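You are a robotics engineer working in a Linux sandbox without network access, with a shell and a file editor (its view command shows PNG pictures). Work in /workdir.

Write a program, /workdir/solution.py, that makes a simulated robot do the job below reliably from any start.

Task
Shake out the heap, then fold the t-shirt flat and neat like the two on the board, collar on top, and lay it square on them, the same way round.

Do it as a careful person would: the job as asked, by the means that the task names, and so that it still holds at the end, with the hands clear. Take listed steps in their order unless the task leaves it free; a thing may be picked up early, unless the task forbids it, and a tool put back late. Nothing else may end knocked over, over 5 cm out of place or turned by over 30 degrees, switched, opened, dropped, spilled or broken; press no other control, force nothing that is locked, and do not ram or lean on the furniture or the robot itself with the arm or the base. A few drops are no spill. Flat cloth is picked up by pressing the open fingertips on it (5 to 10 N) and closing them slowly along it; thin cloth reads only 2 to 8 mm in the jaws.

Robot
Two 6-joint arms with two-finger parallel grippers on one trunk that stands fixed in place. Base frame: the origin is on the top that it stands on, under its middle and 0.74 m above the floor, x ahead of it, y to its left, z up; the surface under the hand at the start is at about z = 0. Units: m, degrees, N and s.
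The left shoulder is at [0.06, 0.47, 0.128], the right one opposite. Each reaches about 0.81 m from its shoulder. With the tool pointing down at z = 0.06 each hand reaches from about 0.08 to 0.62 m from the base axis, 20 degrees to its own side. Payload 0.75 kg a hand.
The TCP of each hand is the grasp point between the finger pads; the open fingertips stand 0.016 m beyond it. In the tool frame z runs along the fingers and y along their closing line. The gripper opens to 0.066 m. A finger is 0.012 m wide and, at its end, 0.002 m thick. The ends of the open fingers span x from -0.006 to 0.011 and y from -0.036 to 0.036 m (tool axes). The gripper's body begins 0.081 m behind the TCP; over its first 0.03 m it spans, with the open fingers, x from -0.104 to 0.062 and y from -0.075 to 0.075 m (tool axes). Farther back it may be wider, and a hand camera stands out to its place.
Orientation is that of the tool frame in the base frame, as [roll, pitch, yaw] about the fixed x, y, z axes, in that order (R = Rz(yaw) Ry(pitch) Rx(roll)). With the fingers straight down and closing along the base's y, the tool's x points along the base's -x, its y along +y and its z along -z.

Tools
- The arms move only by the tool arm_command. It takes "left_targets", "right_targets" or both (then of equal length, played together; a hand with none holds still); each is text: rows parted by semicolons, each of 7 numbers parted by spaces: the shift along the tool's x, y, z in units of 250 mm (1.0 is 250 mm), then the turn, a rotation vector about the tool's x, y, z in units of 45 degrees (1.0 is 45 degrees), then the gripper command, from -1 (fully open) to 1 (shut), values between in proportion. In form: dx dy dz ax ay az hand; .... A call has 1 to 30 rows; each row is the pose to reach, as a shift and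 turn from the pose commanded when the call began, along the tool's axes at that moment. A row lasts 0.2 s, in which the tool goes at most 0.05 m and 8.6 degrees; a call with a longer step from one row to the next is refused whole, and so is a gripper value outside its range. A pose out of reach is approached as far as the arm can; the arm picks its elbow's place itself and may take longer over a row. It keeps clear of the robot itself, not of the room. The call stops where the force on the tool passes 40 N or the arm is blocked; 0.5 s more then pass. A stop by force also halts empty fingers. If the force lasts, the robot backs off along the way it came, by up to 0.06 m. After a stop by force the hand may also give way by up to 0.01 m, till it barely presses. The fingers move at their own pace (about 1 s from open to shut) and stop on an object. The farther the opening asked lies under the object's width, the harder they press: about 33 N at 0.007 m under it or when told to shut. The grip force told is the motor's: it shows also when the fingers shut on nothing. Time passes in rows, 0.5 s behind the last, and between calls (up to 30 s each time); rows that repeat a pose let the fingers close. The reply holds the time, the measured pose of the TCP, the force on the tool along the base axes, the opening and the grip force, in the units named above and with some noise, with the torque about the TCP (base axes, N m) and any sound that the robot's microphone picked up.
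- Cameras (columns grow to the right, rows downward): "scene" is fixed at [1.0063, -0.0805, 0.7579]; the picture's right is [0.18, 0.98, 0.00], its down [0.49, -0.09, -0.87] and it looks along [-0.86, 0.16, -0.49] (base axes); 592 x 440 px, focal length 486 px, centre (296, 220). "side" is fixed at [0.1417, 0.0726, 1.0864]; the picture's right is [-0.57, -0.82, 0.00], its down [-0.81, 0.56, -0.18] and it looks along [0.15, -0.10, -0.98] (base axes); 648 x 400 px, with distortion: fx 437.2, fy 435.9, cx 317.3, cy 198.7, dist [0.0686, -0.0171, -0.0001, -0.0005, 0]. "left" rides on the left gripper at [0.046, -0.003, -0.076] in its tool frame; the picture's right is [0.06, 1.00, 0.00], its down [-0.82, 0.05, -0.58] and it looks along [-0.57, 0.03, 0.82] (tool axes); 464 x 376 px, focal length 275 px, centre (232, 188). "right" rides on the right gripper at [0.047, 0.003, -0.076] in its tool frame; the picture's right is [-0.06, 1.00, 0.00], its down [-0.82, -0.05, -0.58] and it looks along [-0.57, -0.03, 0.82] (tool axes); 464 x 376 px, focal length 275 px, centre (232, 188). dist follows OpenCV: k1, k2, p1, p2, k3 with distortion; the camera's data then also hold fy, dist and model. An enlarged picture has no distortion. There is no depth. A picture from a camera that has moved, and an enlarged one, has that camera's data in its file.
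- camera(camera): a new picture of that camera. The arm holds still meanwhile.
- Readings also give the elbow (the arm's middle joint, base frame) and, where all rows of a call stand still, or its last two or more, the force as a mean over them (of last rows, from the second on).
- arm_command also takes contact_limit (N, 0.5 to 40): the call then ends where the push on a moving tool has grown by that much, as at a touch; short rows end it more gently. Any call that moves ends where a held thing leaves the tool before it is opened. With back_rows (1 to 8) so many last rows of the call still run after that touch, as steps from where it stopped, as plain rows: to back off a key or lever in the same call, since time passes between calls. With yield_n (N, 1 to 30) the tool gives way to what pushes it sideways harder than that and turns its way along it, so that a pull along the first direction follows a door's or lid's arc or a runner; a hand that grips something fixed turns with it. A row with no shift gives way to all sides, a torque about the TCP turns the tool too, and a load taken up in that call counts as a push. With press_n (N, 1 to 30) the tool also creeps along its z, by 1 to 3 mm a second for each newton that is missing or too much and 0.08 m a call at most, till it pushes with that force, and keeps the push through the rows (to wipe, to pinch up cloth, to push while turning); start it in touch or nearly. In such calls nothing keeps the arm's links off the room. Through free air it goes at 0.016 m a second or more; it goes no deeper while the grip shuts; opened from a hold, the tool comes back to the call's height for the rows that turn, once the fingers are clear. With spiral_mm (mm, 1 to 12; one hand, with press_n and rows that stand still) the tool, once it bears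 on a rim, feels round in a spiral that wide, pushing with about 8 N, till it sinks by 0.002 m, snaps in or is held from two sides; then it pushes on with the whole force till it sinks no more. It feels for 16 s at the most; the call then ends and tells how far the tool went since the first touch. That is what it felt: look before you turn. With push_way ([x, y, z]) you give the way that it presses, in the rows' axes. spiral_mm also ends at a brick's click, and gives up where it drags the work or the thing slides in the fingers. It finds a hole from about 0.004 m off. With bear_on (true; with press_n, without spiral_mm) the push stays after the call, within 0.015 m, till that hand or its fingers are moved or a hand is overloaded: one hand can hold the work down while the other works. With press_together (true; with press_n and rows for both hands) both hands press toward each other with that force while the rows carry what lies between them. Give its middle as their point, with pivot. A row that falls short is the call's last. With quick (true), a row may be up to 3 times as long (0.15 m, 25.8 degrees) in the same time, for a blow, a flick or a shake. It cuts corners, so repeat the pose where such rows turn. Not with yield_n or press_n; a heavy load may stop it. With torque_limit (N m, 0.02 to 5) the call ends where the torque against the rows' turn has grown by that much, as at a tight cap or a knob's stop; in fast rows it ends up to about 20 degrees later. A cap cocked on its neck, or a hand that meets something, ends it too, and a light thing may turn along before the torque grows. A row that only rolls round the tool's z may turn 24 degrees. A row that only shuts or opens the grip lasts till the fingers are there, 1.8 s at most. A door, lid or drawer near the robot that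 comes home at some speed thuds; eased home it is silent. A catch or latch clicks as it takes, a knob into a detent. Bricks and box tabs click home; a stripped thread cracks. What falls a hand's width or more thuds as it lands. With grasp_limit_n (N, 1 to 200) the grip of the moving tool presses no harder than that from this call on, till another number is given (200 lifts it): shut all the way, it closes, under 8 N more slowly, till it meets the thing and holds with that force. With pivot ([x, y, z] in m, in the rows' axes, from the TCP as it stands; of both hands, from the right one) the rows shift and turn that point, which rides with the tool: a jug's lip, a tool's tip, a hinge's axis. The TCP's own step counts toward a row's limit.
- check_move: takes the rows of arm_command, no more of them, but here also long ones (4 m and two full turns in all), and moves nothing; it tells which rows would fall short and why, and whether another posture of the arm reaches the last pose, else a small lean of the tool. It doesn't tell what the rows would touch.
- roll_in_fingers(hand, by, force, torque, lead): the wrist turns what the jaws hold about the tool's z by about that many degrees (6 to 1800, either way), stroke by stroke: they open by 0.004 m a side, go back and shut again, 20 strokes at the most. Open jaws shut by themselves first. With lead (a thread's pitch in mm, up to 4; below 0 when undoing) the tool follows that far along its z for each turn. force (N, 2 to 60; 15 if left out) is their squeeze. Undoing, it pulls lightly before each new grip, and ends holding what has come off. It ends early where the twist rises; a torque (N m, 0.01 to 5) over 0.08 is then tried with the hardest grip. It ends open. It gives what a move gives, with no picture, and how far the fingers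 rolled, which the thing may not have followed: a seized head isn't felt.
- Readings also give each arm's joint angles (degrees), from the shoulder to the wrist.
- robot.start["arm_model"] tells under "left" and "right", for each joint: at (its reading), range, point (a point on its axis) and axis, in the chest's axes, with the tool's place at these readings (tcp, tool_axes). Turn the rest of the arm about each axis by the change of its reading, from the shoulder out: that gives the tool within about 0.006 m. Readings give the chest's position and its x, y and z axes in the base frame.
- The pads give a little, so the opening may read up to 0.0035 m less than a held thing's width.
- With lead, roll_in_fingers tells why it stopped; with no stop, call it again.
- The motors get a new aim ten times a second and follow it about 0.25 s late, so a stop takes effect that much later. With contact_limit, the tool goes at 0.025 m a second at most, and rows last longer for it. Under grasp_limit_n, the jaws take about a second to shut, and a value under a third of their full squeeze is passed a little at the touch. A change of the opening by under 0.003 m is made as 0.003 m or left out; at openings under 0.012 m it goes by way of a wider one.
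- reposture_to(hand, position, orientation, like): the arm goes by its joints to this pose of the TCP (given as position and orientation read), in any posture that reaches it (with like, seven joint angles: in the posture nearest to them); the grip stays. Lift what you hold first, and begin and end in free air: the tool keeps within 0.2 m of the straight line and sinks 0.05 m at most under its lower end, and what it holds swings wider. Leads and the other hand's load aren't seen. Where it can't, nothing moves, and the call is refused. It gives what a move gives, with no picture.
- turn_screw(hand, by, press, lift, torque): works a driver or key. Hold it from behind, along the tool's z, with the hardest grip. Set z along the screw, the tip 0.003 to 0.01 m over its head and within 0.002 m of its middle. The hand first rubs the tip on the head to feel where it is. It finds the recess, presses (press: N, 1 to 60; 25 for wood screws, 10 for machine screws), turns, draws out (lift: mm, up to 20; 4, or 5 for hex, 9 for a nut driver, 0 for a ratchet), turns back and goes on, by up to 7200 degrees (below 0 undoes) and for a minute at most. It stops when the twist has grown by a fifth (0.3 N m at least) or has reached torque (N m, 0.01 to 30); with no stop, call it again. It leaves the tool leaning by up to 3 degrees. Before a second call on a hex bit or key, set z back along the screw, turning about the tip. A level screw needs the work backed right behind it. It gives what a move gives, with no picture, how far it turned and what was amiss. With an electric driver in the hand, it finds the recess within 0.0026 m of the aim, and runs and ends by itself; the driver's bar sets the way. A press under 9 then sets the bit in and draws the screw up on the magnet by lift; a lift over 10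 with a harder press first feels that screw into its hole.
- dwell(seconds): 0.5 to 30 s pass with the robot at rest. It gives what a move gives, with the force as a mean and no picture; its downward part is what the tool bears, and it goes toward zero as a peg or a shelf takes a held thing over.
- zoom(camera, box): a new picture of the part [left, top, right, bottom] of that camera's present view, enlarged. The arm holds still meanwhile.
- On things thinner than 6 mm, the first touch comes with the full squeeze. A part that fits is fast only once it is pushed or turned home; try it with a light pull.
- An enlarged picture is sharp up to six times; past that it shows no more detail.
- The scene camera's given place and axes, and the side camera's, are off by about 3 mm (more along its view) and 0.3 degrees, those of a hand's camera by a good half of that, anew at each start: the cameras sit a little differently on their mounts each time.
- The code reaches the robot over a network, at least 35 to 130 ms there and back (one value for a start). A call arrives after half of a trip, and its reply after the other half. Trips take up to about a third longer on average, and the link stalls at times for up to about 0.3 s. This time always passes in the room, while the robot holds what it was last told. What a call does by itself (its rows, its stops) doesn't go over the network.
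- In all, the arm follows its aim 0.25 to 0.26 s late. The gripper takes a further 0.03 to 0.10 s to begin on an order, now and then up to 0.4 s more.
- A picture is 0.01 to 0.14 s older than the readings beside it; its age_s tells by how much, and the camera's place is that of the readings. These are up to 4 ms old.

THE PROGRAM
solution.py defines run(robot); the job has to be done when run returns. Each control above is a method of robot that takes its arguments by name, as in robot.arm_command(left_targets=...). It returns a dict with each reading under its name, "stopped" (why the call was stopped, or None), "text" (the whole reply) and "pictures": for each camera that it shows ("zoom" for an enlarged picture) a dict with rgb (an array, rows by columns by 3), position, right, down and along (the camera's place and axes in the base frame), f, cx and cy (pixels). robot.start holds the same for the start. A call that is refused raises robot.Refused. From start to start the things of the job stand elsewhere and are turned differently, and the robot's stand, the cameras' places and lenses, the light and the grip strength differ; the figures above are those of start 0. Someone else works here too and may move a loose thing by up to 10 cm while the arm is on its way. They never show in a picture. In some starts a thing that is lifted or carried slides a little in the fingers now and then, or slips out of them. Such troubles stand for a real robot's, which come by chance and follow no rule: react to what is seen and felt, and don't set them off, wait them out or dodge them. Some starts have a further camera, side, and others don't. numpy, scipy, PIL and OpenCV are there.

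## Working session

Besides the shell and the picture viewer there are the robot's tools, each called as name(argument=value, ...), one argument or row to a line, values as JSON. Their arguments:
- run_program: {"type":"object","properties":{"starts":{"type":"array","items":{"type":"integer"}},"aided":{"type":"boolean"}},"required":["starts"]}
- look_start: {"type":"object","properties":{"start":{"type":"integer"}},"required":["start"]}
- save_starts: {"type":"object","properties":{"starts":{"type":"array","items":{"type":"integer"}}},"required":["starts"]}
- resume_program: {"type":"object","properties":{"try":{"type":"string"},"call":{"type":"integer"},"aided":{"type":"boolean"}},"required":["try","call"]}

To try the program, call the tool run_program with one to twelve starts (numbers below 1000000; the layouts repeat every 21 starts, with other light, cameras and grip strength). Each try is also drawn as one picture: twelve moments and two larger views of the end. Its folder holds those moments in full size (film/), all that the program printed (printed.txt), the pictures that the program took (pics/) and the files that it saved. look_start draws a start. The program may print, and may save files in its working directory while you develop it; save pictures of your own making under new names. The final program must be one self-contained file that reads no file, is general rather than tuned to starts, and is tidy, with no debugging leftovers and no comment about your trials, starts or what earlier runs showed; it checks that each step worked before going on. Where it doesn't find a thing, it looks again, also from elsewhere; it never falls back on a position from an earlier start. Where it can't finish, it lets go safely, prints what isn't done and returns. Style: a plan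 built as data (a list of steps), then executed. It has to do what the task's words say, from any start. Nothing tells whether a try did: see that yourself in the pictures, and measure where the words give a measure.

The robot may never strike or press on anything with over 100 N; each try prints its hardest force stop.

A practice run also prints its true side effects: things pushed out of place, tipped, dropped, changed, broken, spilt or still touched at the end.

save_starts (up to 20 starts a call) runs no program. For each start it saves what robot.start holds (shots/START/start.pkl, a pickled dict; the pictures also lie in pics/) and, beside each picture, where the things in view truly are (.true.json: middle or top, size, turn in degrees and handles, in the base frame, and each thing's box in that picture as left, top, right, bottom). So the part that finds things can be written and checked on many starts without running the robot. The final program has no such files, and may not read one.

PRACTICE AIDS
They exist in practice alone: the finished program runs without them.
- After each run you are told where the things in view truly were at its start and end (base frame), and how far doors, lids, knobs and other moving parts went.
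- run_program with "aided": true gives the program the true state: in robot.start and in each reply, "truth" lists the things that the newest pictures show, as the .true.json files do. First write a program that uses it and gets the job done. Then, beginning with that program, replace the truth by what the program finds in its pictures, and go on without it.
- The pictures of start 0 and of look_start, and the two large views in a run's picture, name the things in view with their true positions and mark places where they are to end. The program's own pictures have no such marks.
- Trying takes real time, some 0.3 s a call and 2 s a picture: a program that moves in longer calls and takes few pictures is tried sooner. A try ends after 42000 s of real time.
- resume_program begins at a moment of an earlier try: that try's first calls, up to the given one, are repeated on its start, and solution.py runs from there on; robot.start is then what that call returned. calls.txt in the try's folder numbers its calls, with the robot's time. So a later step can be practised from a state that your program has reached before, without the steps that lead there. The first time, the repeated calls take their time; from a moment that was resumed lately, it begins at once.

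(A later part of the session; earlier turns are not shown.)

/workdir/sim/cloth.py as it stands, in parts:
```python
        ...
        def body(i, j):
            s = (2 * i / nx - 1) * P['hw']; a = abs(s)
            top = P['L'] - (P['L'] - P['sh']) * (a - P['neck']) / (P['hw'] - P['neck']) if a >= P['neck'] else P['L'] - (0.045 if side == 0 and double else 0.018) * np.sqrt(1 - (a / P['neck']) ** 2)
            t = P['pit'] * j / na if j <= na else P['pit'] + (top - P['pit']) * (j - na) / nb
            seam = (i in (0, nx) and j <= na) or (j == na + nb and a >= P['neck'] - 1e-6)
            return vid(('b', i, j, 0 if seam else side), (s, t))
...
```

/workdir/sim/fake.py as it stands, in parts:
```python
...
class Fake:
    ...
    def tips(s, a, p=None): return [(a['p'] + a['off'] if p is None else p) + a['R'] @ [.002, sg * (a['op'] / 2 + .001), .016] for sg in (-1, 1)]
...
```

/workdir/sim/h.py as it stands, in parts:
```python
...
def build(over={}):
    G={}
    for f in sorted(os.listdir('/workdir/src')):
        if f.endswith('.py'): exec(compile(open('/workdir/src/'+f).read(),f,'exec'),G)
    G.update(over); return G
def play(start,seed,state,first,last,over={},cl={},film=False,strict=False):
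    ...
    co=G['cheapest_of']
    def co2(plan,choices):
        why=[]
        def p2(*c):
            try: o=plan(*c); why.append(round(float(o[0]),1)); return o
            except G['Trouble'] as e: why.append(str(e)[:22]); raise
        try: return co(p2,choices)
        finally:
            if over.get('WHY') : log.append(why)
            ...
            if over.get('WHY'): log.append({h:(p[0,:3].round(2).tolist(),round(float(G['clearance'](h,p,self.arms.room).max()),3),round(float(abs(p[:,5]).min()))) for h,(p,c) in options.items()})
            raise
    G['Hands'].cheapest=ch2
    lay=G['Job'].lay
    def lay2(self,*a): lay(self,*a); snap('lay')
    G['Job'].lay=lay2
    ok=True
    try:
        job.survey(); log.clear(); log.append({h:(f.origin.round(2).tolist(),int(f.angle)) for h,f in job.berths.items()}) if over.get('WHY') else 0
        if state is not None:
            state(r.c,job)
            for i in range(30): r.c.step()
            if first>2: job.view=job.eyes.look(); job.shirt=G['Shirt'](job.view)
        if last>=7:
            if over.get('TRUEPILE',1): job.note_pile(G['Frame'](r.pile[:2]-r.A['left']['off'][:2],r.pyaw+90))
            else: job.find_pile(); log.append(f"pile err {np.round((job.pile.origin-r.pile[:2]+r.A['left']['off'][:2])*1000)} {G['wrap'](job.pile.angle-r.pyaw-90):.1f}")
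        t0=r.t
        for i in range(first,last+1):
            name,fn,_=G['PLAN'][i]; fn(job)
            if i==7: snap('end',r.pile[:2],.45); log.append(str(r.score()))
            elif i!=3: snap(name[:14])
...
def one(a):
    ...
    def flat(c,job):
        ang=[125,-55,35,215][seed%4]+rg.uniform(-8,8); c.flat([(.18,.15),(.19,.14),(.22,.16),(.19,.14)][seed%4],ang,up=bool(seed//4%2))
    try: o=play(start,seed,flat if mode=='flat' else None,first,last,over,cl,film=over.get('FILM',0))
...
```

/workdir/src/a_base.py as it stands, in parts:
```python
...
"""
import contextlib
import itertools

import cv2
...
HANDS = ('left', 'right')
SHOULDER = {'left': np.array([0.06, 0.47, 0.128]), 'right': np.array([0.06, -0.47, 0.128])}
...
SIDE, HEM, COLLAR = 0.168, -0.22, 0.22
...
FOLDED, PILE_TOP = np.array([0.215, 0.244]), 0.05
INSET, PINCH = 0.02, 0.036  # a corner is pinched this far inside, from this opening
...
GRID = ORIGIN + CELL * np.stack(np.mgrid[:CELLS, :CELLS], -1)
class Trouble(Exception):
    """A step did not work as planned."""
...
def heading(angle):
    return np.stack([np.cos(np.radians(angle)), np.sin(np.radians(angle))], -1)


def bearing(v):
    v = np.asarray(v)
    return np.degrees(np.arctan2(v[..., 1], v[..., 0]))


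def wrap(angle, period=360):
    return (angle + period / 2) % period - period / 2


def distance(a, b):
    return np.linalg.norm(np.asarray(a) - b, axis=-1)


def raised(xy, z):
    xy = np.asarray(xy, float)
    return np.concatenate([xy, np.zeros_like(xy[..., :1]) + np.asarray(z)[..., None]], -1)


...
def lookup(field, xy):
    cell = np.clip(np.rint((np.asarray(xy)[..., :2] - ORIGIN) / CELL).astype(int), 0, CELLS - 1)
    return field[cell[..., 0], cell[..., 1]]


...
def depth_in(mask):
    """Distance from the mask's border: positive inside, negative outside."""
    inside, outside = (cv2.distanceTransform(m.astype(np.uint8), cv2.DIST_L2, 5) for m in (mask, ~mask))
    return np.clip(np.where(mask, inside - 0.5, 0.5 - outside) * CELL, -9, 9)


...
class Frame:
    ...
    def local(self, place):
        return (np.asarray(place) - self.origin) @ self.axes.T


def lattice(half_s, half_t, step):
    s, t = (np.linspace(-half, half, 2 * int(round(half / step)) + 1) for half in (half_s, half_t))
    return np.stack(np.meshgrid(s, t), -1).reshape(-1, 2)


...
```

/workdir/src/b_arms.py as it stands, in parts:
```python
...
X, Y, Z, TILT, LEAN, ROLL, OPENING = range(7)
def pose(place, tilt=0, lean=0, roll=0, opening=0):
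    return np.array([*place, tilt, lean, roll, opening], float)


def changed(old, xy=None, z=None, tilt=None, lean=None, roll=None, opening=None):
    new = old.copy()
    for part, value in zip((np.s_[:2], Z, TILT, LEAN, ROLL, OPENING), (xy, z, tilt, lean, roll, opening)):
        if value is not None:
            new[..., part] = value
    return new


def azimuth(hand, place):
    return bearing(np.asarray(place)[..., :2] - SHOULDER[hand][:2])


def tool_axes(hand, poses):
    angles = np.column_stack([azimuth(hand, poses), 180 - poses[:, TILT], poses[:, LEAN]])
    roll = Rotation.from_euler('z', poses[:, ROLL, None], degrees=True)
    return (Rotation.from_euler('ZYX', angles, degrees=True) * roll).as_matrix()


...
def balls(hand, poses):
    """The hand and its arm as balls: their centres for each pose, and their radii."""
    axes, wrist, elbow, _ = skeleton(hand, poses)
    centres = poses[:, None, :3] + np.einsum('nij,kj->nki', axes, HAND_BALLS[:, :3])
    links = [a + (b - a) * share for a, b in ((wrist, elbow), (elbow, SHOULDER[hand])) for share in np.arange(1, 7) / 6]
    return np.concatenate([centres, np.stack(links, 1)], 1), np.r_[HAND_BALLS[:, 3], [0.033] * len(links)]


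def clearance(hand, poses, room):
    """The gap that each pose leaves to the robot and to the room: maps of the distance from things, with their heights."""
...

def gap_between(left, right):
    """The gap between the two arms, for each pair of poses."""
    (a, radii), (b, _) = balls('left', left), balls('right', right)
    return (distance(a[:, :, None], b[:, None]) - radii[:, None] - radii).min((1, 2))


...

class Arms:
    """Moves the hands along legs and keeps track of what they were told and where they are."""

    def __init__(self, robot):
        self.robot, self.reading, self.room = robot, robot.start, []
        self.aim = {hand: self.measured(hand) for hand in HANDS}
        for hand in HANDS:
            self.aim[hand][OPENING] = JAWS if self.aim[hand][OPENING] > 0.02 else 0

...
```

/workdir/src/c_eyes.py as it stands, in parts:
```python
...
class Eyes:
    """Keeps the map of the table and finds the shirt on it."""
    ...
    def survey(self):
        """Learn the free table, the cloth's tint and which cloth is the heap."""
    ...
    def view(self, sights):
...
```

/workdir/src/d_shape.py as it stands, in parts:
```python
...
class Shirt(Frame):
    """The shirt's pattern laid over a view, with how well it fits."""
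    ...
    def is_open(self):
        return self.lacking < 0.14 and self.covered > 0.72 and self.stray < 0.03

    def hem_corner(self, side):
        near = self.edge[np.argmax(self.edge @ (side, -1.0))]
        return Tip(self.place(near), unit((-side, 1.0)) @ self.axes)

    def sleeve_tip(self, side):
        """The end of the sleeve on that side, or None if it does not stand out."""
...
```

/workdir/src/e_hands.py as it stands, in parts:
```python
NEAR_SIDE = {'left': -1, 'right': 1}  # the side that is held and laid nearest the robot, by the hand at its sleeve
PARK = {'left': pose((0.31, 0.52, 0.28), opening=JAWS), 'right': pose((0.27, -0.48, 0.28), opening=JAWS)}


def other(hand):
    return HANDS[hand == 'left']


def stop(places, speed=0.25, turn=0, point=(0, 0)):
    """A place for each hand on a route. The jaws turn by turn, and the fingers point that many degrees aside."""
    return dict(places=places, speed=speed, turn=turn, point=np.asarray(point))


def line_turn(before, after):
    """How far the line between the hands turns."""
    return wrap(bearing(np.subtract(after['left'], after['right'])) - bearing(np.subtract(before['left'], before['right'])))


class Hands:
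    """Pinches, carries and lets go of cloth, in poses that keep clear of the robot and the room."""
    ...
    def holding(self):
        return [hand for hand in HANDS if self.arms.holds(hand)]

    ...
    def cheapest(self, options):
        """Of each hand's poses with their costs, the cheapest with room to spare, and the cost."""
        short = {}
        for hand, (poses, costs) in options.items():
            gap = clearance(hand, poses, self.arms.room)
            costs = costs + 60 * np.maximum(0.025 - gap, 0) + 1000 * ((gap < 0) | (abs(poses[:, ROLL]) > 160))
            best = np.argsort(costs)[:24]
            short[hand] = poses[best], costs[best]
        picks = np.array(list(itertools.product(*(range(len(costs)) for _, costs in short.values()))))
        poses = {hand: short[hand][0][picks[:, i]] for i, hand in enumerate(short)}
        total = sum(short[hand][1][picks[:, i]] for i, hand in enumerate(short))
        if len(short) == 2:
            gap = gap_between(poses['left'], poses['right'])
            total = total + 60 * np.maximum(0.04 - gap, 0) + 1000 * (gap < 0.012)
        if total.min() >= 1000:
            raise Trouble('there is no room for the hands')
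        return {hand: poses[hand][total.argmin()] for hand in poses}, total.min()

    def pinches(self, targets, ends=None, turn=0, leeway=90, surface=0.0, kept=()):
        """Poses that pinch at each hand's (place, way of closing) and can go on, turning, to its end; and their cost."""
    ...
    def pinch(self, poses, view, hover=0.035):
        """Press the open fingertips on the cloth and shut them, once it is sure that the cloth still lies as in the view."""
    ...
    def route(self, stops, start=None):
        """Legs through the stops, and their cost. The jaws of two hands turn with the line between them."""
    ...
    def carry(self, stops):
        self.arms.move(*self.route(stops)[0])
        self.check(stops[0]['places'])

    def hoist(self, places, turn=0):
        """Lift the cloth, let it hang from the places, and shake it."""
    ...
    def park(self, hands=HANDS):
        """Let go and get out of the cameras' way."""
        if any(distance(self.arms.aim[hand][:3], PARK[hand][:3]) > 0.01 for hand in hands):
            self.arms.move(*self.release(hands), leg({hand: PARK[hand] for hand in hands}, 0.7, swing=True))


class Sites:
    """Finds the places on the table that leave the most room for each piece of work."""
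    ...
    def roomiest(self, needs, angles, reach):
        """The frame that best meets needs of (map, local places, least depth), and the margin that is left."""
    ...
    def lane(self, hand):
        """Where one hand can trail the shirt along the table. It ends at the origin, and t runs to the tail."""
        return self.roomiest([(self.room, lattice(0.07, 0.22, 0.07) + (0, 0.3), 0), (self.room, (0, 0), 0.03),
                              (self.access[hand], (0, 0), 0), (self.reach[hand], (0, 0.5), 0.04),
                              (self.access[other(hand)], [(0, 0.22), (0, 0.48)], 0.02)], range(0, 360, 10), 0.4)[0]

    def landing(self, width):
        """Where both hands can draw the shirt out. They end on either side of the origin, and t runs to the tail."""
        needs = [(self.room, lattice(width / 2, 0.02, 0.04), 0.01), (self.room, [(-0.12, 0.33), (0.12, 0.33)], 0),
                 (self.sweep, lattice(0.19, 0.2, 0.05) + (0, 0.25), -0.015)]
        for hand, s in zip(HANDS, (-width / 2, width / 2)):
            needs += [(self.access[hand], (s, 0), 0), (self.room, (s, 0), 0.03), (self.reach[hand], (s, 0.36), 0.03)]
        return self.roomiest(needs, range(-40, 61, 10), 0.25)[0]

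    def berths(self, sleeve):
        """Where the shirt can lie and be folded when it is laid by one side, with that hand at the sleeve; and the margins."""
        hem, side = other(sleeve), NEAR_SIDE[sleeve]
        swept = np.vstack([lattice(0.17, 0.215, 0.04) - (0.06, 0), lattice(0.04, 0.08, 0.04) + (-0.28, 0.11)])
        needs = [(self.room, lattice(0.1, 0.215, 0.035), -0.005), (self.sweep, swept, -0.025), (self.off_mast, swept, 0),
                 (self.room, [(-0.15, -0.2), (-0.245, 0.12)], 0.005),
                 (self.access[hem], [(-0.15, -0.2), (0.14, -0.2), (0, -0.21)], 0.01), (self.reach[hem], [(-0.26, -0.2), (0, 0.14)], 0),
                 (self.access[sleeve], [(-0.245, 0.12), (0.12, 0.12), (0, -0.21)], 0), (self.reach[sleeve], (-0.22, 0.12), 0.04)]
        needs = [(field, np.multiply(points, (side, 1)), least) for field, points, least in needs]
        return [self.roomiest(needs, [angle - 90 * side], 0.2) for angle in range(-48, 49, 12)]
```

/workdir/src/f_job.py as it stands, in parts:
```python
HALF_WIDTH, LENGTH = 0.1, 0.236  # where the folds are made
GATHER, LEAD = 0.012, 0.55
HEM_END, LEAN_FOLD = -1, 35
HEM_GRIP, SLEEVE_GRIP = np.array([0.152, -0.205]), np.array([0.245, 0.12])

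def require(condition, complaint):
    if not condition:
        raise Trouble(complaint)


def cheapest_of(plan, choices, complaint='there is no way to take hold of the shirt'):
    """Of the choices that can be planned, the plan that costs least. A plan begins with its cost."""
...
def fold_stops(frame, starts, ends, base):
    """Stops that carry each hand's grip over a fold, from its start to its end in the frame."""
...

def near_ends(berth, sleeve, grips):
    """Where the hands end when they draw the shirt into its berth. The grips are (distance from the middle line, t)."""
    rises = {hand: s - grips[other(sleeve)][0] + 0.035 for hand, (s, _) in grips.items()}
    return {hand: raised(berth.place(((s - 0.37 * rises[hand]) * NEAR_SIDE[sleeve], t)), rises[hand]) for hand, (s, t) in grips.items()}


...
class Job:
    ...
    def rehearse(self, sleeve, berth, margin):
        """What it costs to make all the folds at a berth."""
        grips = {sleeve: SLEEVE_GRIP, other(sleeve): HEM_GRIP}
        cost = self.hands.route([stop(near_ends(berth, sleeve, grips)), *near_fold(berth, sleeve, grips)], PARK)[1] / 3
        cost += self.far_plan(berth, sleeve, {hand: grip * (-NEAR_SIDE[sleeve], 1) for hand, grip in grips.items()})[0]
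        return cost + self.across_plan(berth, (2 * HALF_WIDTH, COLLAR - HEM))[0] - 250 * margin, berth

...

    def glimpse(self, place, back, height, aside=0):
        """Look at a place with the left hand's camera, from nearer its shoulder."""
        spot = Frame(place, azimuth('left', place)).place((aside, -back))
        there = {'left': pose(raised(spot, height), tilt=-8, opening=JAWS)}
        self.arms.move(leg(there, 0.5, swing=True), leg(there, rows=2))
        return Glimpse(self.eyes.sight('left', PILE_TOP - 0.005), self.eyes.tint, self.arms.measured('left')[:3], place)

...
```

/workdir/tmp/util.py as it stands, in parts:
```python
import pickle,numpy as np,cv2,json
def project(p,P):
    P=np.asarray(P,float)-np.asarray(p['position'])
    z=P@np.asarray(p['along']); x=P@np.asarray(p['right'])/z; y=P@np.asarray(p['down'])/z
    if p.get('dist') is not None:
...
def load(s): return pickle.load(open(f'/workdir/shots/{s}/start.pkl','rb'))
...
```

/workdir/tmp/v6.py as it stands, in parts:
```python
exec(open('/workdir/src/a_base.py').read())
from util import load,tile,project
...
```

View /workdir/tmp/o.png

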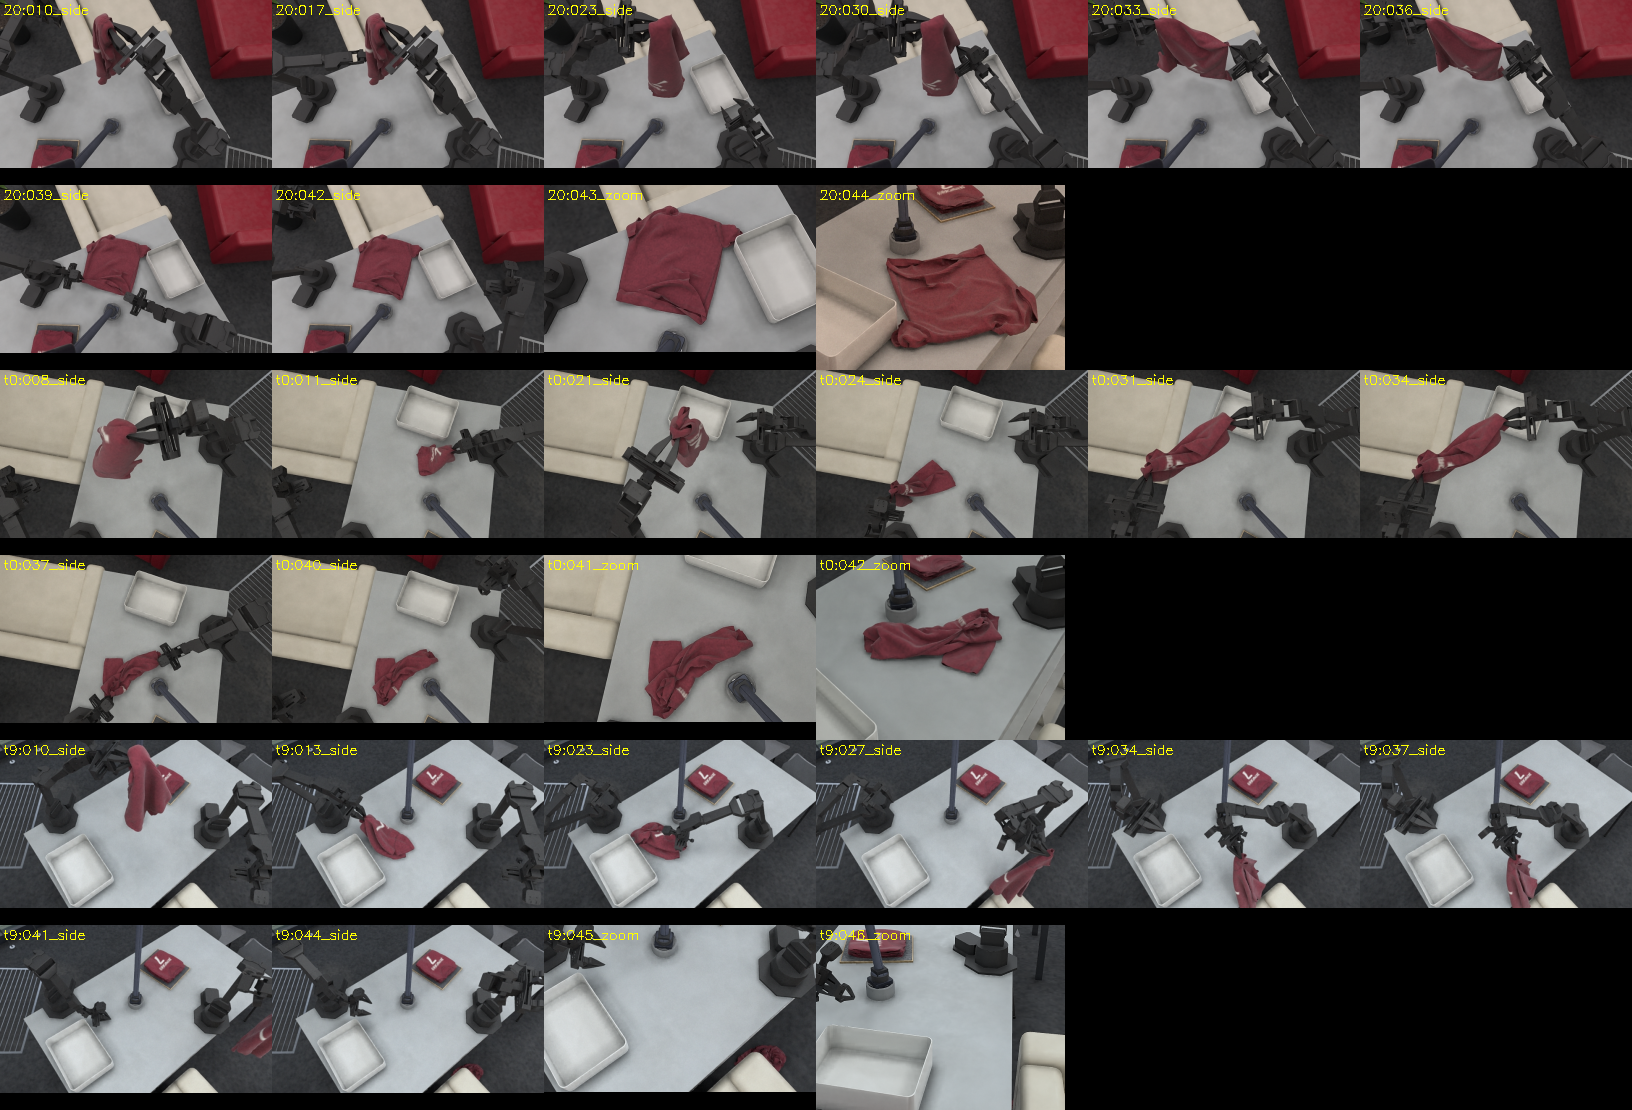

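```bash
cd /workdir; python - <<'E'
import re
s=open('src/b_arms.py').read()
a=s.index('def gap_between'); b=s.index('class Arms')
new='''def gap_between(poses):
    """The gap between the two arms, for each pair of their poses."""
    (a, radii), (b, _) = (balls(hand, poses[hand]) for hand in HANDS)
    squares = (a * a).sum(2)[:, :, None] + (b * b).sum(2)[:, None] - 2 * a @ b.transpose(0, 2, 1)
    return (np.sqrt(abs(squares)) - radii[:, None] - radii).min((1, 2))


def leg(poses, speed=0.25, swing=False, rows=1):
    """A stretch of a move: a pose for each moving hand, reached on a line or by a swing round its shoulder."""
    return dict(poses=poses, speed=speed, swing=swing, rows=rows)


SHARES = np.linspace(0, 1, 21)
SHIFTS = np.array([pose((0, 0, 0), tilt, lean) for tilt in range(-56, 81, 8) for lean in range(-36, 37, 12)])


def between(hand, start, end, swing):
    """Poses from start to end. In a wide swing the arm draws in first, so that it passes the mast and the other arm."""
    poses = changed(start + (end - start) * SHARES[:, None], opening=end[OPENING])
    centre, angles = SHOULDER[hand][:2], azimuth(hand, [start, end])
    if swing and np.ptp(angles) > 15:
        first, last = distance([start[:2], end[:2]], centre)
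        radii = np.interp(SHARES, (0, 0.35, 0.65, 1), (first, min(first, 0.32), min(last, 0.32), last))
        poses[:, :2] = centre + heading(np.interp(SHARES, (0.2, 0.8), angles)) * radii[:, None]
    return poses


def eased(hand, poses, rivals, room):
    """The poses, tilted and leant as little and as smoothly as it takes to keep in reach and clear of the other arm's."""
    def gaps(own, others):
        return np.minimum(clearance(hand, own, room), gap_between({hand: own, other(hand): others}) - 0.008)

    plain = gaps(poses, rivals)
    if plain.min() >= min(plain[0], plain[-1], 0.012) - 0.002 and plain[-1] > -0.01:
        return poses
    trials = poses[1:, None] + SHIFTS
    trials[abs(trials[..., LEAN]) < 6, LEAN] = 0
    lack = np.clip(0.015 - gaps(trials.reshape(-1, 7), np.repeat(rivals[1:], len(SHIFTS), 0)), 0, 0.06)
    costs = 2000 * lack.reshape(len(trials), -1) + distance(SHIFTS, 0) / 50
    if plain[-1] > -0.01:
        trials[-1], costs[-1] = poses[-1], 1000 * distance(SHIFTS, 0)
    changes = (distance(SHIFTS[:, None], SHIFTS) / 12) ** 2
    totals, onward = [changes[distance(SHIFTS, 0).argmin()] + costs[0]], 0
    for cost in costs[1:]:
        totals.append((totals[-1] + changes).min(1) + cost)
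    for i in reversed(range(len(costs))):
        best = np.argmin(totals[i] + onward)
        poses[i + 1], onward = trials[i, best], changes[best]
    return poses


def path(start, legs, room):
    """The poses of each hand, row by row, from the start poses on."""
    rows = {hand: start[hand][None] for hand in HANDS}
    for stretch in legs:
        fine = {hand: between(hand, rows[hand][-1], stretch['poses'].get(hand, rows[hand][-1]), stretch['swing']) for hand in HANDS}
        step, turn = min(stretch['speed'] * ROW_TIME, 0.14), np.clip(stretch['speed'] * 50, 7.5, 22)
        effort = 1e-6
        for hand in stretch['poses']:
            poses = fine[hand] = eased(hand, fine[hand], fine[other(hand)], room)
            turns = Rotation.from_matrix(tool_axes(hand, poses))
            effort = np.maximum(effort, distance(poses[1:, :3], poses[:-1, :3]) / step)
            effort = np.maximum(effort, np.degrees((turns[1:] * turns[:-1].inv()).magnitude()) / turn)
        effort = np.r_[0, effort.cumsum()]
        count = max(stretch['rows'], int(np.ceil(effort[-1] - 0.02)))
        marks = np.arange(1, count + 1) / count * effort[-1]
        for hand in HANDS:
            rows[hand] = np.vstack([rows[hand], np.column_stack([np.interp(marks, effort, part) for part in fine[hand].T])])
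    return rows


'''
s=s[:a]+new+s[b:]
s=s.replace('''def azimuth(hand, place):''','''def other(hand):
    return HANDS[hand == 'left']


def azimuth(hand, place):''')
open('src/b_arms.py','w').write(s)
s=open('src/e_hands.py').read()
s=s.replace('''def other(hand):
    return HANDS[hand == 'left']


''','').replace("gap_between(poses['left'], poses['right'])","gap_between(poses)")
open('src/e_hands.py','w').write(s)
E
cat > tmp/v13.py <<'E'
import sys,os
os.environ['OPENBLAS_NUM_THREADS']='1'
sys.path[:0]=['/workdir/sim','/workdir/tmp']
import numpy as np,cv2,pickle,time
from h import build
from util import tile,load
class R:
    class Refused(Exception): pass
    def __init__(s,n): s.start=load(n)
    def camera(s,camera): return {'pictures':{camera:s.start['pictures'][camera]}}
def one(n):
    G=build(); job=G['Job'](R(n)); job.hands.park=lambda *a:None
    job.eyes.survey(); S=job.sites=G['Sites'](job.eyes); out=f'== {n}'
    for h in G['HANDS']:
        out+=f'\n  {h[0]}'
        for b,m in S.berths(h):
            try: c=job.rehearse(h,b,0)[0]
            except G['Trouble']: c=-1
            out+=f' ({b.origin[0]:.2f},{b.origin[1]:.2f},{b.angle:.0f} m{m*1000:.0f} c{c:.0f})'
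    return out
if __name__=='__main__':
    from multiprocessing import Pool
    with Pool(2) as p:
        for o in p.map(one,list(map(int,sys.argv[1:]))): print(o)
E
time python tmp/v13.py 0 1 2 5 12 18 19 7
```

```text
== 0
  l (0.24,0.17,42 m-65 c-1) (0.16,-0.03,60 m-52 c16) (0.14,-0.05,63 m-46 c14) (0.15,0.08,81 m-72 c13) (0.13,0.07,93 m-78 c10) (0.13,0.06,108 m-68 c12) (0.13,0.05,120 m-53 c14) (0.13,0.09,132 m-24 c-1) (0.13,0.09,135 m-14 c-1)
  r (0.13,-0.05,-138 m-98 c-1) (0.08,-0.04,-129 m-90 c14) (0.07,0.04,-111 m-83 c-1) (0.06,0.05,-102 m-83 c-1) (0.15,0.06,-84 m-36 c11) (0.16,0.05,-72 m2 c10) (0.18,0.06,-60 m31 c11) (0.18,0.06,-60 m31 c11) (0.19,0.04,-48 m15 c12)
== 1
  l (0.28,0.11,39 m-40 c17) (0.20,0.02,57 m-34 c16) (0.18,0.01,60 m-27 c15) (0.18,0.10,72 m-59 c16) (0.14,0.07,93 m-54 c10) (0.13,0.08,96 m-62 c10) (0.14,0.07,108 m-76 c12) (0.17,0.05,132 m-53 c-1) (0.17,0.08,144 m-48 c-1)
  r (0.14,-0.06,-138 m-64 c-1) (0.09,-0.03,-123 m-89 c15) (0.07,0.04,-111 m-83 c-1) (0.06,0.05,-102 m-83 c-1) (0.16,0.06,-84 m-28 c11) (0.16,0.05,-78 m-2 c10) (0.23,0.03,-66 m-16 c13) (0.24,0.04,-60 m-11 c13) (0.25,0.03,-48 m-26 c14)
== 2
  l (0.31,0.06,39 m-48 c19) (0.20,0.02,60 m-10 c12) (0.18,-0.01,63 m-5 c11) (0.18,0.05,72 m-16 c11) (0.15,0.04,87 m-44 c9) (0.14,0.04,96 m-45 c9) (0.16,0.03,120 m-48 c14) (0.16,0.03,123 m-40 c15) (0.17,0.07,144 m-30 c-1)
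  r (0.14,-0.08,-144 m-37 c-1) (0.12,-0.08,-132 m-56 c14) (0.07,-0.06,-114 m-84 c12) (0.09,0.01,-96 m-80 c12) (0.16,0.05,-84 m-25 c9) (0.16,0.04,-78 m-0 c9) (0.23,0.00,-60 m-6 c11) (0.24,0.02,-54 m3 c12) (0.25,0.01,-48 m-2 c14)
== 5
  l (0.24,0.15,42 m-58 c18) (0.16,0.07,54 m-86 c-1) (0.09,0.12,72 m-94 c-1) (0.07,0.14,81 m-87 c-1) (0.04,0.20,93 m-108 c-1) (0.04,0.07,99 m-86 c-1) (0.06,0.10,114 m-83 c11) (0.10,0.11,129 m-36 c14) (0.11,0.10,132 m-40 c17)
  r (0.06,0.03,-144 m-80 c-1) (0.04,0.05,-129 m-94 c-1) (0.04,0.10,-111 m-104 c-1) (0.02,0.07,-102 m-108 c-1) (0.04,0.07,-84 m-87 c-1) (0.08,0.04,-75 m-84 c16) (0.15,0.07,-60 m-4 c13) (0.16,0.08,-57 m-3 c14) (0.18,0.06,-48 m-17 c13)
== 12
  l (0.25,0.14,39 m-56 c19) (0.14,0.04,54 m-89 c-1) (0.07,0.04,69 m-80 c-1) (0.02,0.06,81 m-87 c-1) (0.04,0.07,93 m-88 c-1) (0.03,0.15,96 m-86 c-1) (0.09,0.12,120 m-73 c14) (0.10,0.11,126 m-55 c18) (0.02,-0.01,144 m-89 c17)
  r (0.02,0.01,-141 m-88 c12) (0.02,0.01,-132 m-91 c12) (0.03,0.07,-111 m-110 c-1) (0.02,0.06,-108 m-105 c-1) (0.01,0.06,-90 m-94 c-1) (0.08,0.08,-78 m-93 c-1) (0.15,0.07,-63 m-26 c16) (0.18,0.08,-54 m-25 c17) (0.17,0.06,-48 m-34 c16)
== 18
  l (0.25,0.15,39 m-55 c20) (0.01,0.08,51 m-89 c12) (0.07,0.04,63 m-100 c-1) (0.08,0.14,78 m-89 c-1) (0.06,0.15,84 m-83 c-1) (0.07,0.15,96 m-98 c-1) (0.11,0.11,120 m-72 c19) (0.10,0.11,129 m-68 c19) (0.05,0.07,132 m-88 c-1)
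  r (0.02,0.01,-144 m-88 c14) (0.01,0.07,-132 m-94 c-1) (-0.00,0.07,-120 m-122 c-1) (0.01,0.07,-108 m-131 c-1) (0.09,0.08,-84 m-115 c-1) (0.16,0.08,-72 m-71 c17) (0.20,0.09,-60 m-43 c17) (0.19,0.09,-51 m-33 c16) (0.16,0.05,-48 m-36 c16)
== 19
  l (0.24,0.15,42 m-58 c19) (0.11,-0.01,51 m-99 c-1) (0.09,0.13,72 m-92 c-1) (0.06,0.14,84 m-83 c-1) (0.06,0.14,84 m-83 c-1) (0.03,0.08,105 m-85 c-1) (0.05,0.10,117 m-86 c12) (0.11,0.10,126 m-47 c16) (0.11,0.10,132 m-65 c-1)
  r (0.03,0.07,-144 m-88 c-1) (0.01,0.07,-132 m-95 c-1) (0.01,0.07,-120 m-111 c-1) (0.01,0.07,-96 m-106 c-1) (0.04,0.07,-84 m-87 c-1) (0.14,0.07,-72 m-31 c14) (0.15,0.08,-60 m-8 c14) (0.16,0.08,-57 m-5 c15) (0.18,0.07,-48 m-24 c15)
== 7
  l (0.27,0.10,39 m-50 c19) (0.11,0.00,57 m-79 c-1) (0.14,0.11,69 m-84 c-1) (0.13,0.12,75 m-84 c-1) (0.08,0.11,96 m-86 c-1) (0.07,0.12,102 m-84 c-1) (0.14,0.05,120 m-63 c21) (0.13,0.08,132 m-34 c-1) (0.13,0.08,132 m-34 c-1)
  r (0.05,-0.03,-144 m-78 c14) (0.04,0.05,-126 m-80 c-1) (0.03,0.06,-108 m-83 c-1) (0.05,0.06,-96 m-94 c-1) (0.15,0.06,-84 m-40 c13) (0.16,0.05,-72 m-9 c10) (0.16,0.06,-60 m11 c12) (0.17,0.07,-57 m11 c13) (0.19,0.06,-48 m-5 c13)
real	0m19.119s
user	0m35.201s
sys	0m0.207s
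```

```bash
cd /workdir; cp -r src tmp/src_v1; python - <<'E'
s=open('src/e_hands.py').read()
s=s.replace('''NEAR_SIDE = {'left': -1, 'right': 1}  # the side that is held and laid nearest the robot, by the hand at its sleeve
''','')
a=s.index('    def landing(self')
s=s[:a]+'''    def landing(self, width):
        """Where both hands can draw the shirt out. They end on either side of the origin, and t runs to the tail."""
        needs = [(self.room, lattice(width / 2, 0.02, 0.04), 0.005), (self.room, [(0.15, 0.33), (0.24, 0.33)], 0.03),
                 (self.room, (-0.1, 0.3), -0.02), (self.sweep, lattice(0.19, 0.2, 0.05) + (0, 0.25), -0.015)]
        for hand, s in zip(HANDS, (-width / 2, width / 2)):
            needs += [(self.access[hand], (s, 0), 0), (self.room, (s, 0), 0.03), (self.reach[hand], (s, 0.36), 0.03)]
        return self.roomiest(needs, range(-40, 61, 10), 0.25)[0]

    def berths(self):
        """Where the shirt can lie and be folded, its hem toward the left arm and its near side at s > 0; and the margins."""
        swept = np.vstack([lattice(0.17, 0.215, 0.04) - (0.06, 0), lattice(0.04, 0.08, 0.04) + (-0.28, 0.11)])
        needs = [(self.room, lattice(0.1, 0.215, 0.035), -0.005), (self.sweep, swept, -0.025), (self.off_mast, swept, 0),
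                 (self.room, [(-0.15, -0.2), (-0.245, 0.12)], 0.005),
                 (self.access['left'], [(-0.15, -0.2), (0.14, -0.2), (0, -0.21)], 0.01), (self.reach['left'], [(-0.26, -0.2), (0, 0.14)], 0),
                 (self.access['right'], [(-0.245, 0.12), (0.12, 0.12), (0, -0.21)], 0), (self.reach['right'], (-0.22, 0.12), 0.04)]
        return [self.roomiest(needs, [angle], 0.2) for angle in range(-78, -41, 6)]
'''
open('src/e_hands.py','w').write(s)

s=open('src/f_job.py').read()
a=s.index('def near_ends'); b=s.index('    def glimpse(')
s=s[:a]+'''def near_ends(berth, grips):
    """Where the hands end when they draw the shirt into its berth by the grips on its near side."""
    rises = {hand: s - grips['left'][0] + 0.035 for hand, (s, _) in grips.items()}
    return {hand: raised(berth.place((s - 0.37 * rises[hand], t)), rises[hand]) for hand, (s, t) in grips.items()}


def near_fold(shirt, grips):
    """Stops that fold the held side over the body."""
    starts, ends = ({hand: np.array([HALF_WIDTH + way * (s - GATHER - HALF_WIDTH), t]) for hand, (s, t) in grips.items()} for way in (1, -1))
    return fold_stops(shirt, starts, ends, 0.012)[1:]


class Job:
    """The steps of the job. Each checks its result and raises Trouble if it falls short."""

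    def __init__(self, robot):
        self.arms = Arms(robot)
        self.eyes = Eyes(robot, self.arms)
        self.hands = Hands(self.arms, self.eyes)

    def look(self):
        self.hands.park()
        self.view = self.eyes.look()
        return self.view

    def fold_plan(self, frame, starts, ends, base):
        """The cost, the pinches and the stops of a fold."""
        way = (sum(ends.values()) - sum(starts.values())) @ frame.axes
        poses, cost = self.hands.pinches({hand: (frame.place(start), way) for hand, start in starts.items()},
                                         {hand: frame.place(end) for hand, end in ends.items()})
        stops = fold_stops(frame, starts, ends, base)
        return cost + self.hands.route(stops, poses)[1] / 3, poses, stops

    def far_plan(self, shirt, grips):
        return self.fold_plan(shirt, grips, {hand: np.array([-2 * (HALF_WIDTH + GATHER) - s, t]) for hand, (s, t) in grips.items()}, 0.012)

    def across_plan(self, strip, size):
        def plan(side):
            start = HEM_END * (size[1] / 2 - INSET)
            starts, ends = ({hand: np.array([s * side * (size[0] / 2 - 0.028), t]) for hand, s in zip(HANDS, (-1, 1))}
                            for t in (start, 2 * HEM_END * (LENGTH - size[1] / 2 + GATHER) - start))
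            return self.fold_plan(strip, starts, ends, 0.025)

        return cheapest_of(plan, [(-1,), (1,)])

    def rehearse(self, berth, margin):
        """What it costs to make all the folds at a berth."""
        cost = self.hands.route([stop(near_ends(berth, SIDE_GRIPS)), *near_fold(berth, SIDE_GRIPS)], PARK)[1] / 3
        cost += self.far_plan(berth, {hand: grip * (-1, 1) for hand, grip in SIDE_GRIPS.items()})[0]
        return cost + self.across_plan(berth, (2 * HALF_WIDTH, COLLAR - HEM))[0] - 400 * margin, berth

    def survey(self):
        self.hands.park()
        self.eyes.survey()
        self.sites = Sites(self.eyes)
        _, self.berth = cheapest_of(self.rehearse, self.sites.berths(), 'there is no room to fold the shirt')

    def shake_out(self):
        """Pick the shirt up with one hand, unless a hand still has it; shake it and trail it along the table."""
        def plan(hand, view):
            room = np.min([depth_in(view.cloth), self.sites.access[hand], np.maximum(self.eyes.room, 0.02)], 0)
            place = GRID.reshape(-1, 2)[room.argmax()]
            require(room.max() > 0.005, 'the shirt is out of reach')
            poses, cost = self.hands.pinches({hand: (place, heading(azimuth(hand, place) + 90))})
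            return cost - 100 * room.max() - (hand == 'right'), poses

        if not self.hands.holding():
            self.hands.pinch(cheapest_of(plan, itertools.product(HANDS, [self.look()]))[1], self.view, hover=0.13)
        self.holder = self.hands.holding()[0]
        self.hands.park([other(self.holder)])
        self.tail = lane = self.sites.lanes[self.holder]
        self.hands.hoist({self.holder: raised(lane.place((0, 0.36)), 0.56)})
        self.hands.carry([stop({self.holder: raised(lane.place((0, 0.5)), 0.4)}, 0.4),
                          stop({self.holder: raised(lane.origin, 0.08)}, 0.3)])
        self.view = self.eyes.look()

    def regrip(self):
        """Let the free hand take the corner that trails farthest."""
        free, held = other(self.holder), self.arms.aim[self.holder][:3]

        def plan(tip):
            far = self.tail.local(tip.place)[1]
            require(far > 0.12 and distance(tip.place, held[:2]) > 0.17 and lookup(self.eyes.room, tip.grip) > 0, 'no corner trails')
            turn = wrap(100 - bearing(tip.grip - held[:2]) + 180 * (free == 'right'))
            poses, cost = self.hands.pinches({free: (tip.grip, tip.inward)}, turn=turn, kept=[self.holder])
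            return cost / 20 - tip.boldness - 2 * far, poses

        self.hands.pinch(cheapest_of(plan, zip(tips(self.view)))[1], self.view)
        self.holder = free

    def lay(self, ends, way, drop):
        """Hang the shirt from both hands, shake it, and draw it onto the table. It trails the ends in the given way."""
        low = min(end[Z] for end in ends.values())

        def places(out, height):
            return {hand: end + raised(way * (out + LEAD * (end[Z] - low)), height - low) for hand, end in ends.items()}

        def farthest(height):
            outs = [places(out, height) for out in np.arange(0.2, 0.55, 0.01)]
            return [there for there in outs if all(distance(there[hand], SHOULDER[hand]) < 0.78 for hand in HANDS)][-1]

        hanging = places(0.2, 0.49)
        self.hands.hoist(hanging, line_turn({hand: self.arms.aim[hand][:2] for hand in HANDS}, {hand: hanging[hand][:2] for hand in HANDS}))
        self.hands.carry([stop(farthest(drop + 0.06), 0.35), stop(farthest(drop), 0.2), stop(ends, 0.25)])
        self.view = self.eyes.look()

    def landing(self, width):
        """The place where both hands draw the shirt out, and their ends."""
        frame = self.sites.landing(width)
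        return frame, {hand: raised(frame.place((s, 0)), 0.03) for hand, s in zip(HANDS, (-width / 2, width / 2))}

    def draw_out(self):
        self.tail, ends = self.landing(min(distance(self.arms.aim['left'][:3], self.arms.aim['right'][:3]), 0.52))
        self.lay(ends, self.tail.axes[1], 0.38)
        self.shirt, self.laid = Shirt(self.view), True
        return self.shirt.is_open()

    def spread(self):
        """Change grips, corner by corner, till the shirt lies open."""
        for _ in range(5):
            self.regrip()
            if self.draw_out():
                return
        raise Trouble('the shirt does not open')

    def hold_plan(self, shirt, side, by_sleeve):
        """The cost and the pinches of taking a hem corner with the left hand, and its sleeve or the other hem corner with the right."""
        corners = {'left': shirt.hem_corner(side), 'right': shirt.sleeve_tip(side) if by_sleeve else shirt.hem_corner(-side)}
        require(corners['right'] and all(lookup(self.eyes.room, tip.grip) > 0 for tip in corners.values()), 'those corners cannot be taken')
        places = {hand: tip.grip for hand, tip in corners.items()}
        grips = {hand: shirt.local(place) * (side, 1) for hand, place in places.items()}
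        ends = near_ends(self.berth, grips) if by_sleeve else self.landing(distance(*places.values()))[1]
        turn = line_turn(places, {hand: end[:2] for hand, end in ends.items()})
        require(abs(turn) < 135, 'the arms would cross')
        poses, cost = self.hands.pinches({hand: (place, shirt.axes[1 - by_sleeve]) for hand, place in places.items()}, ends, turn)
        ends_face_up = shirt.face_up == ((side > 0) == by_sleeve)
        return cost + 10 * ends_face_up + 25 * (not by_sleeve), poses, grips if by_sleeve else None

    def fold_first_side(self):
        """Take the shirt edge by edge till it lies face down in its berth, and fold the held side in."""
        sides = (-1, 1)
        for _ in range(5):
            shirt = Shirt(self.look(), self.shirt, self.laid)
            require(shirt.is_open(), 'the shirt does not lie open')
            if self.laid is NEAR_FOLDED and not shirt.face_up:
                self.shirt = shirt
                return
            choices = [(-1, True)] if self.laid is NEAR_FOLDED else itertools.product(sides, (True, False))
            _, poses, grips = cheapest_of(functools.partial(self.hold_plan, shirt), choices)
            self.hands.pinch(poses, self.view)
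            if not grips:
                self.draw_out()
                continue
            self.lay(near_ends(self.berth, grips), -self.berth.axes[0], 0.34)
            self.shirt, self.laid = Shirt(self.view, self.berth, NEAR_FOLDED), NEAR_FOLDED
            self.hands.carry(near_fold(self.shirt, {hand: (s, self.shirt.local(self.arms.aim[hand][:2])[1]) for hand, (s, _) in grips.items()}))
        raise Trouble('the shirt does not come to lie face down')

    def fold_second_side(self):
        shirt = Shirt(self.look(), self.shirt, NEAR_FOLDED)
        corners = {'left': shirt.hem_corner(-1), 'right': shirt.sleeve_tip(-1)}
        if not corners['right']:
            raise Trouble('the far sleeve does not lie out')
        _, poses, stops = self.far_plan(shirt, {hand: shirt.local(tip.grip) for hand, tip in corners.items()})
        self.hands.pinch(poses, self.view)
        self.hands.carry(stops)
        self.bundle, self.size, jutting = box(self.look().cloth, shirt.angle)
        require(abs(self.size[0] - FOLDED[0]) < 0.022 and jutting[0] < 0.02, 'the sides are not folded in neatly')

    def fold_across(self):
        """Fold the hem up to the shoulders."""
        self.bundle, self.size, _ = box(self.look().cloth, self.bundle.angle)
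        _, poses, stops = self.across_plan(self.bundle, self.size)
        self.hands.pinch(poses, self.view)
        self.hands.carry(stops)
        self.bundle, self.size, jutting = box(self.look().cloth, self.bundle.angle + 180 * (HEM_END > 0))
        require(abs(self.size - FOLDED).max() < 0.022 and jutting.max() < 0.02, 'the shirt is not folded square')

'''+s[b:]
s=s.replace('''HEM_GRIP, SLEEVE_GRIP = np.array([0.152, -0.205]), np.array([0.245, 0.12])''','''SIDE_GRIPS = {'left': np.array([0.152, -0.205]), 'right': np.array([0.245, 0.12])}
NEAR_FOLDED = SAMPLES[:, 0] < 0.06  # the part of the shirt that shows once its near side is folded in''')
open('src/f_job.py','w').write(s)
s=open('src/a_base.py').read().replace('import contextlib\n','import contextlib\nimport functools\n'); open('src/a_base.py','w').write(s)
s=open('sim/h.py').read()
s=s.replace("{h:(f.origin.round(2).tolist(),int(f.angle)) for h,f in job.berths.items()}","(job.berth.origin.round(2).tolist(),int(job.berth.angle))")
s=s.replace("def co2(plan,choices):","def co2(plan,choices,*m):").replace("return co(p2,choices)","return co(p2,choices,*m)")
s=s.replace("job.shirt=G['Shirt'](job.view)","job.shirt=G['Shirt'](job.view); job.laid=True")
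s=s.replace("[(.18,.15),(.19,.14),(.22,.16),(.19,.14)]","[(.19,.16),(.19,.16),(.22,.2),(.16,.15)]")
open('sim/h.py','w').write(s)
E
cd sim; time python h.py 4 7 flat 0:0 0:1 0:2 0:3 19:5 12:6 WHY=1
```

```text
0:0 t=79 awake=54 calls=65 wall=17 [([0.19, 0.04], -54), ['the arms would cross', 38.2, 'those corners cannot b', 26.2], ['those corners cannot b', 35.3, 'those corners cannot b', 'the arms would cross'], ['those corners cannot b', 35.2, 14.8, 'the arms would cross'], [3.4], 'size [0.22  0.371]', {'left': ([0.01, 0.06, 0.06], 0.007, 10), 'right': ([0.13, 0.17, 0.06], 0.073, 5)}, {'left': ([0.11, 0.18, 0.0], 0.04, 0), 'right': ([-0.01, 0.08, 0.0], -0.005, 3)}, ['there is no room for t', 'there is no room for t'], 'TROUBLE there is no way to take hold of the shirt @fold_across:206/across_plan:77/co2:31/cheapest_of:19/soft:23/require:10'] []
0:1 t=61 awake=45 calls=47 wall=20 [([0.19, 0.04], -57), {'left': ([0.21, 0.41, 0.0], -0.012, 4), 'right': ([0.44, 0.18, 0.0], -1.0, 3)}, {'left': ([0.21, 0.41, 0.0], -0.012, 4), 'right': ([-0.05, 0.25, 0.0], -0.024, 4)}, {'left': ([-0.05, 0.25, 0.0], 0.04, 0), 'right': ([0.21, 0.41, 0.0], -1.0, 2)}, ['there is no room for t', 'there is no room for t', 11.9, 'there is no room for t'], '!the sides are not folded in neatly', 'size [0.181 0.423]', {'left': ([0.06, 0.15, 0.08], 0.093, 9), 'right': ([0.17, 0.22, 0.08], 0.097, 9)}, ['there is no room for t', 5.9], '!the shirt is not folded square', 'size [0.179 0.227]', "{'ok': False, 'edges': [-19, 26, -11, -20], 'size': [0.26, 0.235], 'neck': [-0.052, 0.078], 'up': True, 'fill': np.float64(0.57), 'top': 0.112}"] []
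0:2 t=63 awake=44 calls=47 wall=17 [([0.18, 0.04], -60), ['those corners cannot b', 35.7, 13.5, 'the arms would cross'], 'size [0.201 0.425]', {'left': ([0.05, 0.16, 0.08], 0.093, 13), 'right': ([0.18, 0.22, 0.08], 0.101, 5)}, ['there is no room for t', 5.3], '!the shirt is not folded square', 'size [0.206 0.217]', "{'ok': False, 'edges': [2, 11, -12, 25], 'size': [0.224, 0.281], 'neck': [-0.009, 0.082], 'up': True, 'fill': np.float64(0.67), 'top': 0.099}"] []
0:3 t=80 awake=57 calls=59 wall=31 [([0.23, 0.02], -54), {'left': ([0.23, 0.38, 0.0], -0.004, 3), 'right': ([0.42, 0.14, 0.0], 0.024, 4)}, [1.8, 'the arms would cross', 'those corners cannot b', 'there is no room for t'], [3.6], 'size [0.203 0.428]', {'left': ([0.05, 0.11, 0.08], 0.056, 7), 'right': ([0.17, 0.19, 0.08], 0.103, 3)}, ['there is no room for t', 6.0], '!the shirt is not folded square', 'size [0.197 0.214]', "{'ok': False, 'edges': [8, -17, -98, -233], 'size': [0.19, 0.109], 'neck': [-0.037, -0.182], 'up': False, 'fill': np.float64(0.62), 'top': 0.084}"] []
19:5 t=50 awake=31 calls=44 wall=12 [([0.15, 0.06], -63), {'left': ([0.21, 0.4, 0.0], -0.01, 2), 'right': ([0.45, 0.16, 0.0], -0.006, 2)}, {'left': ([0.21, 0.4, 0.0], -0.01, 2), 'right': ([-0.04, 0.26, 0.0], -0.024, 5)}, {'left': ([-0.04, 0.26, 0.0], 0.04, 2), 'right': ([0.21, 0.4, 0.0], -1.0, 3)}, ['there is no room for t', 'there is no room for t', 11.9, 'there is no room for t'], [4.8], '!the sides are not folded in neatly', 'size [0.185 0.424]', {'left': ([0.0, 0.17, 0.08], 0.078, 8), 'right': ([0.12, 0.22, 0.08], 0.071, 8)}, ['there is no room for t', 8.2], 'TROUBLE a move fell short @fold_across:207/pinch:63/move:172/send:199'] [(49.4, 'SHORT (\'right\', "the arm would meet the robot\'s body") row 7/13 [0.02 0.01 0.19] [-0.72  0.01 -0.7 ]')]
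12:6 t=16 awake=12 calls=16 wall=5 [([0.16, 0.07], -48), ['those corners cannot b', 35.4, 14.1, 'the arms would cross'], 'TROUBLE a move fell short @fold_first_side:189/carry:92/move:172/send:199'] [(15.9, "SHORT ('left', 'joint 6 at its end') row 5/10 [-0.03  0.17  0.04] [-0.43 -0.36 -0.82]")]
real	0m51.901s
user	1m41.382s
sys	0m0.647s
```

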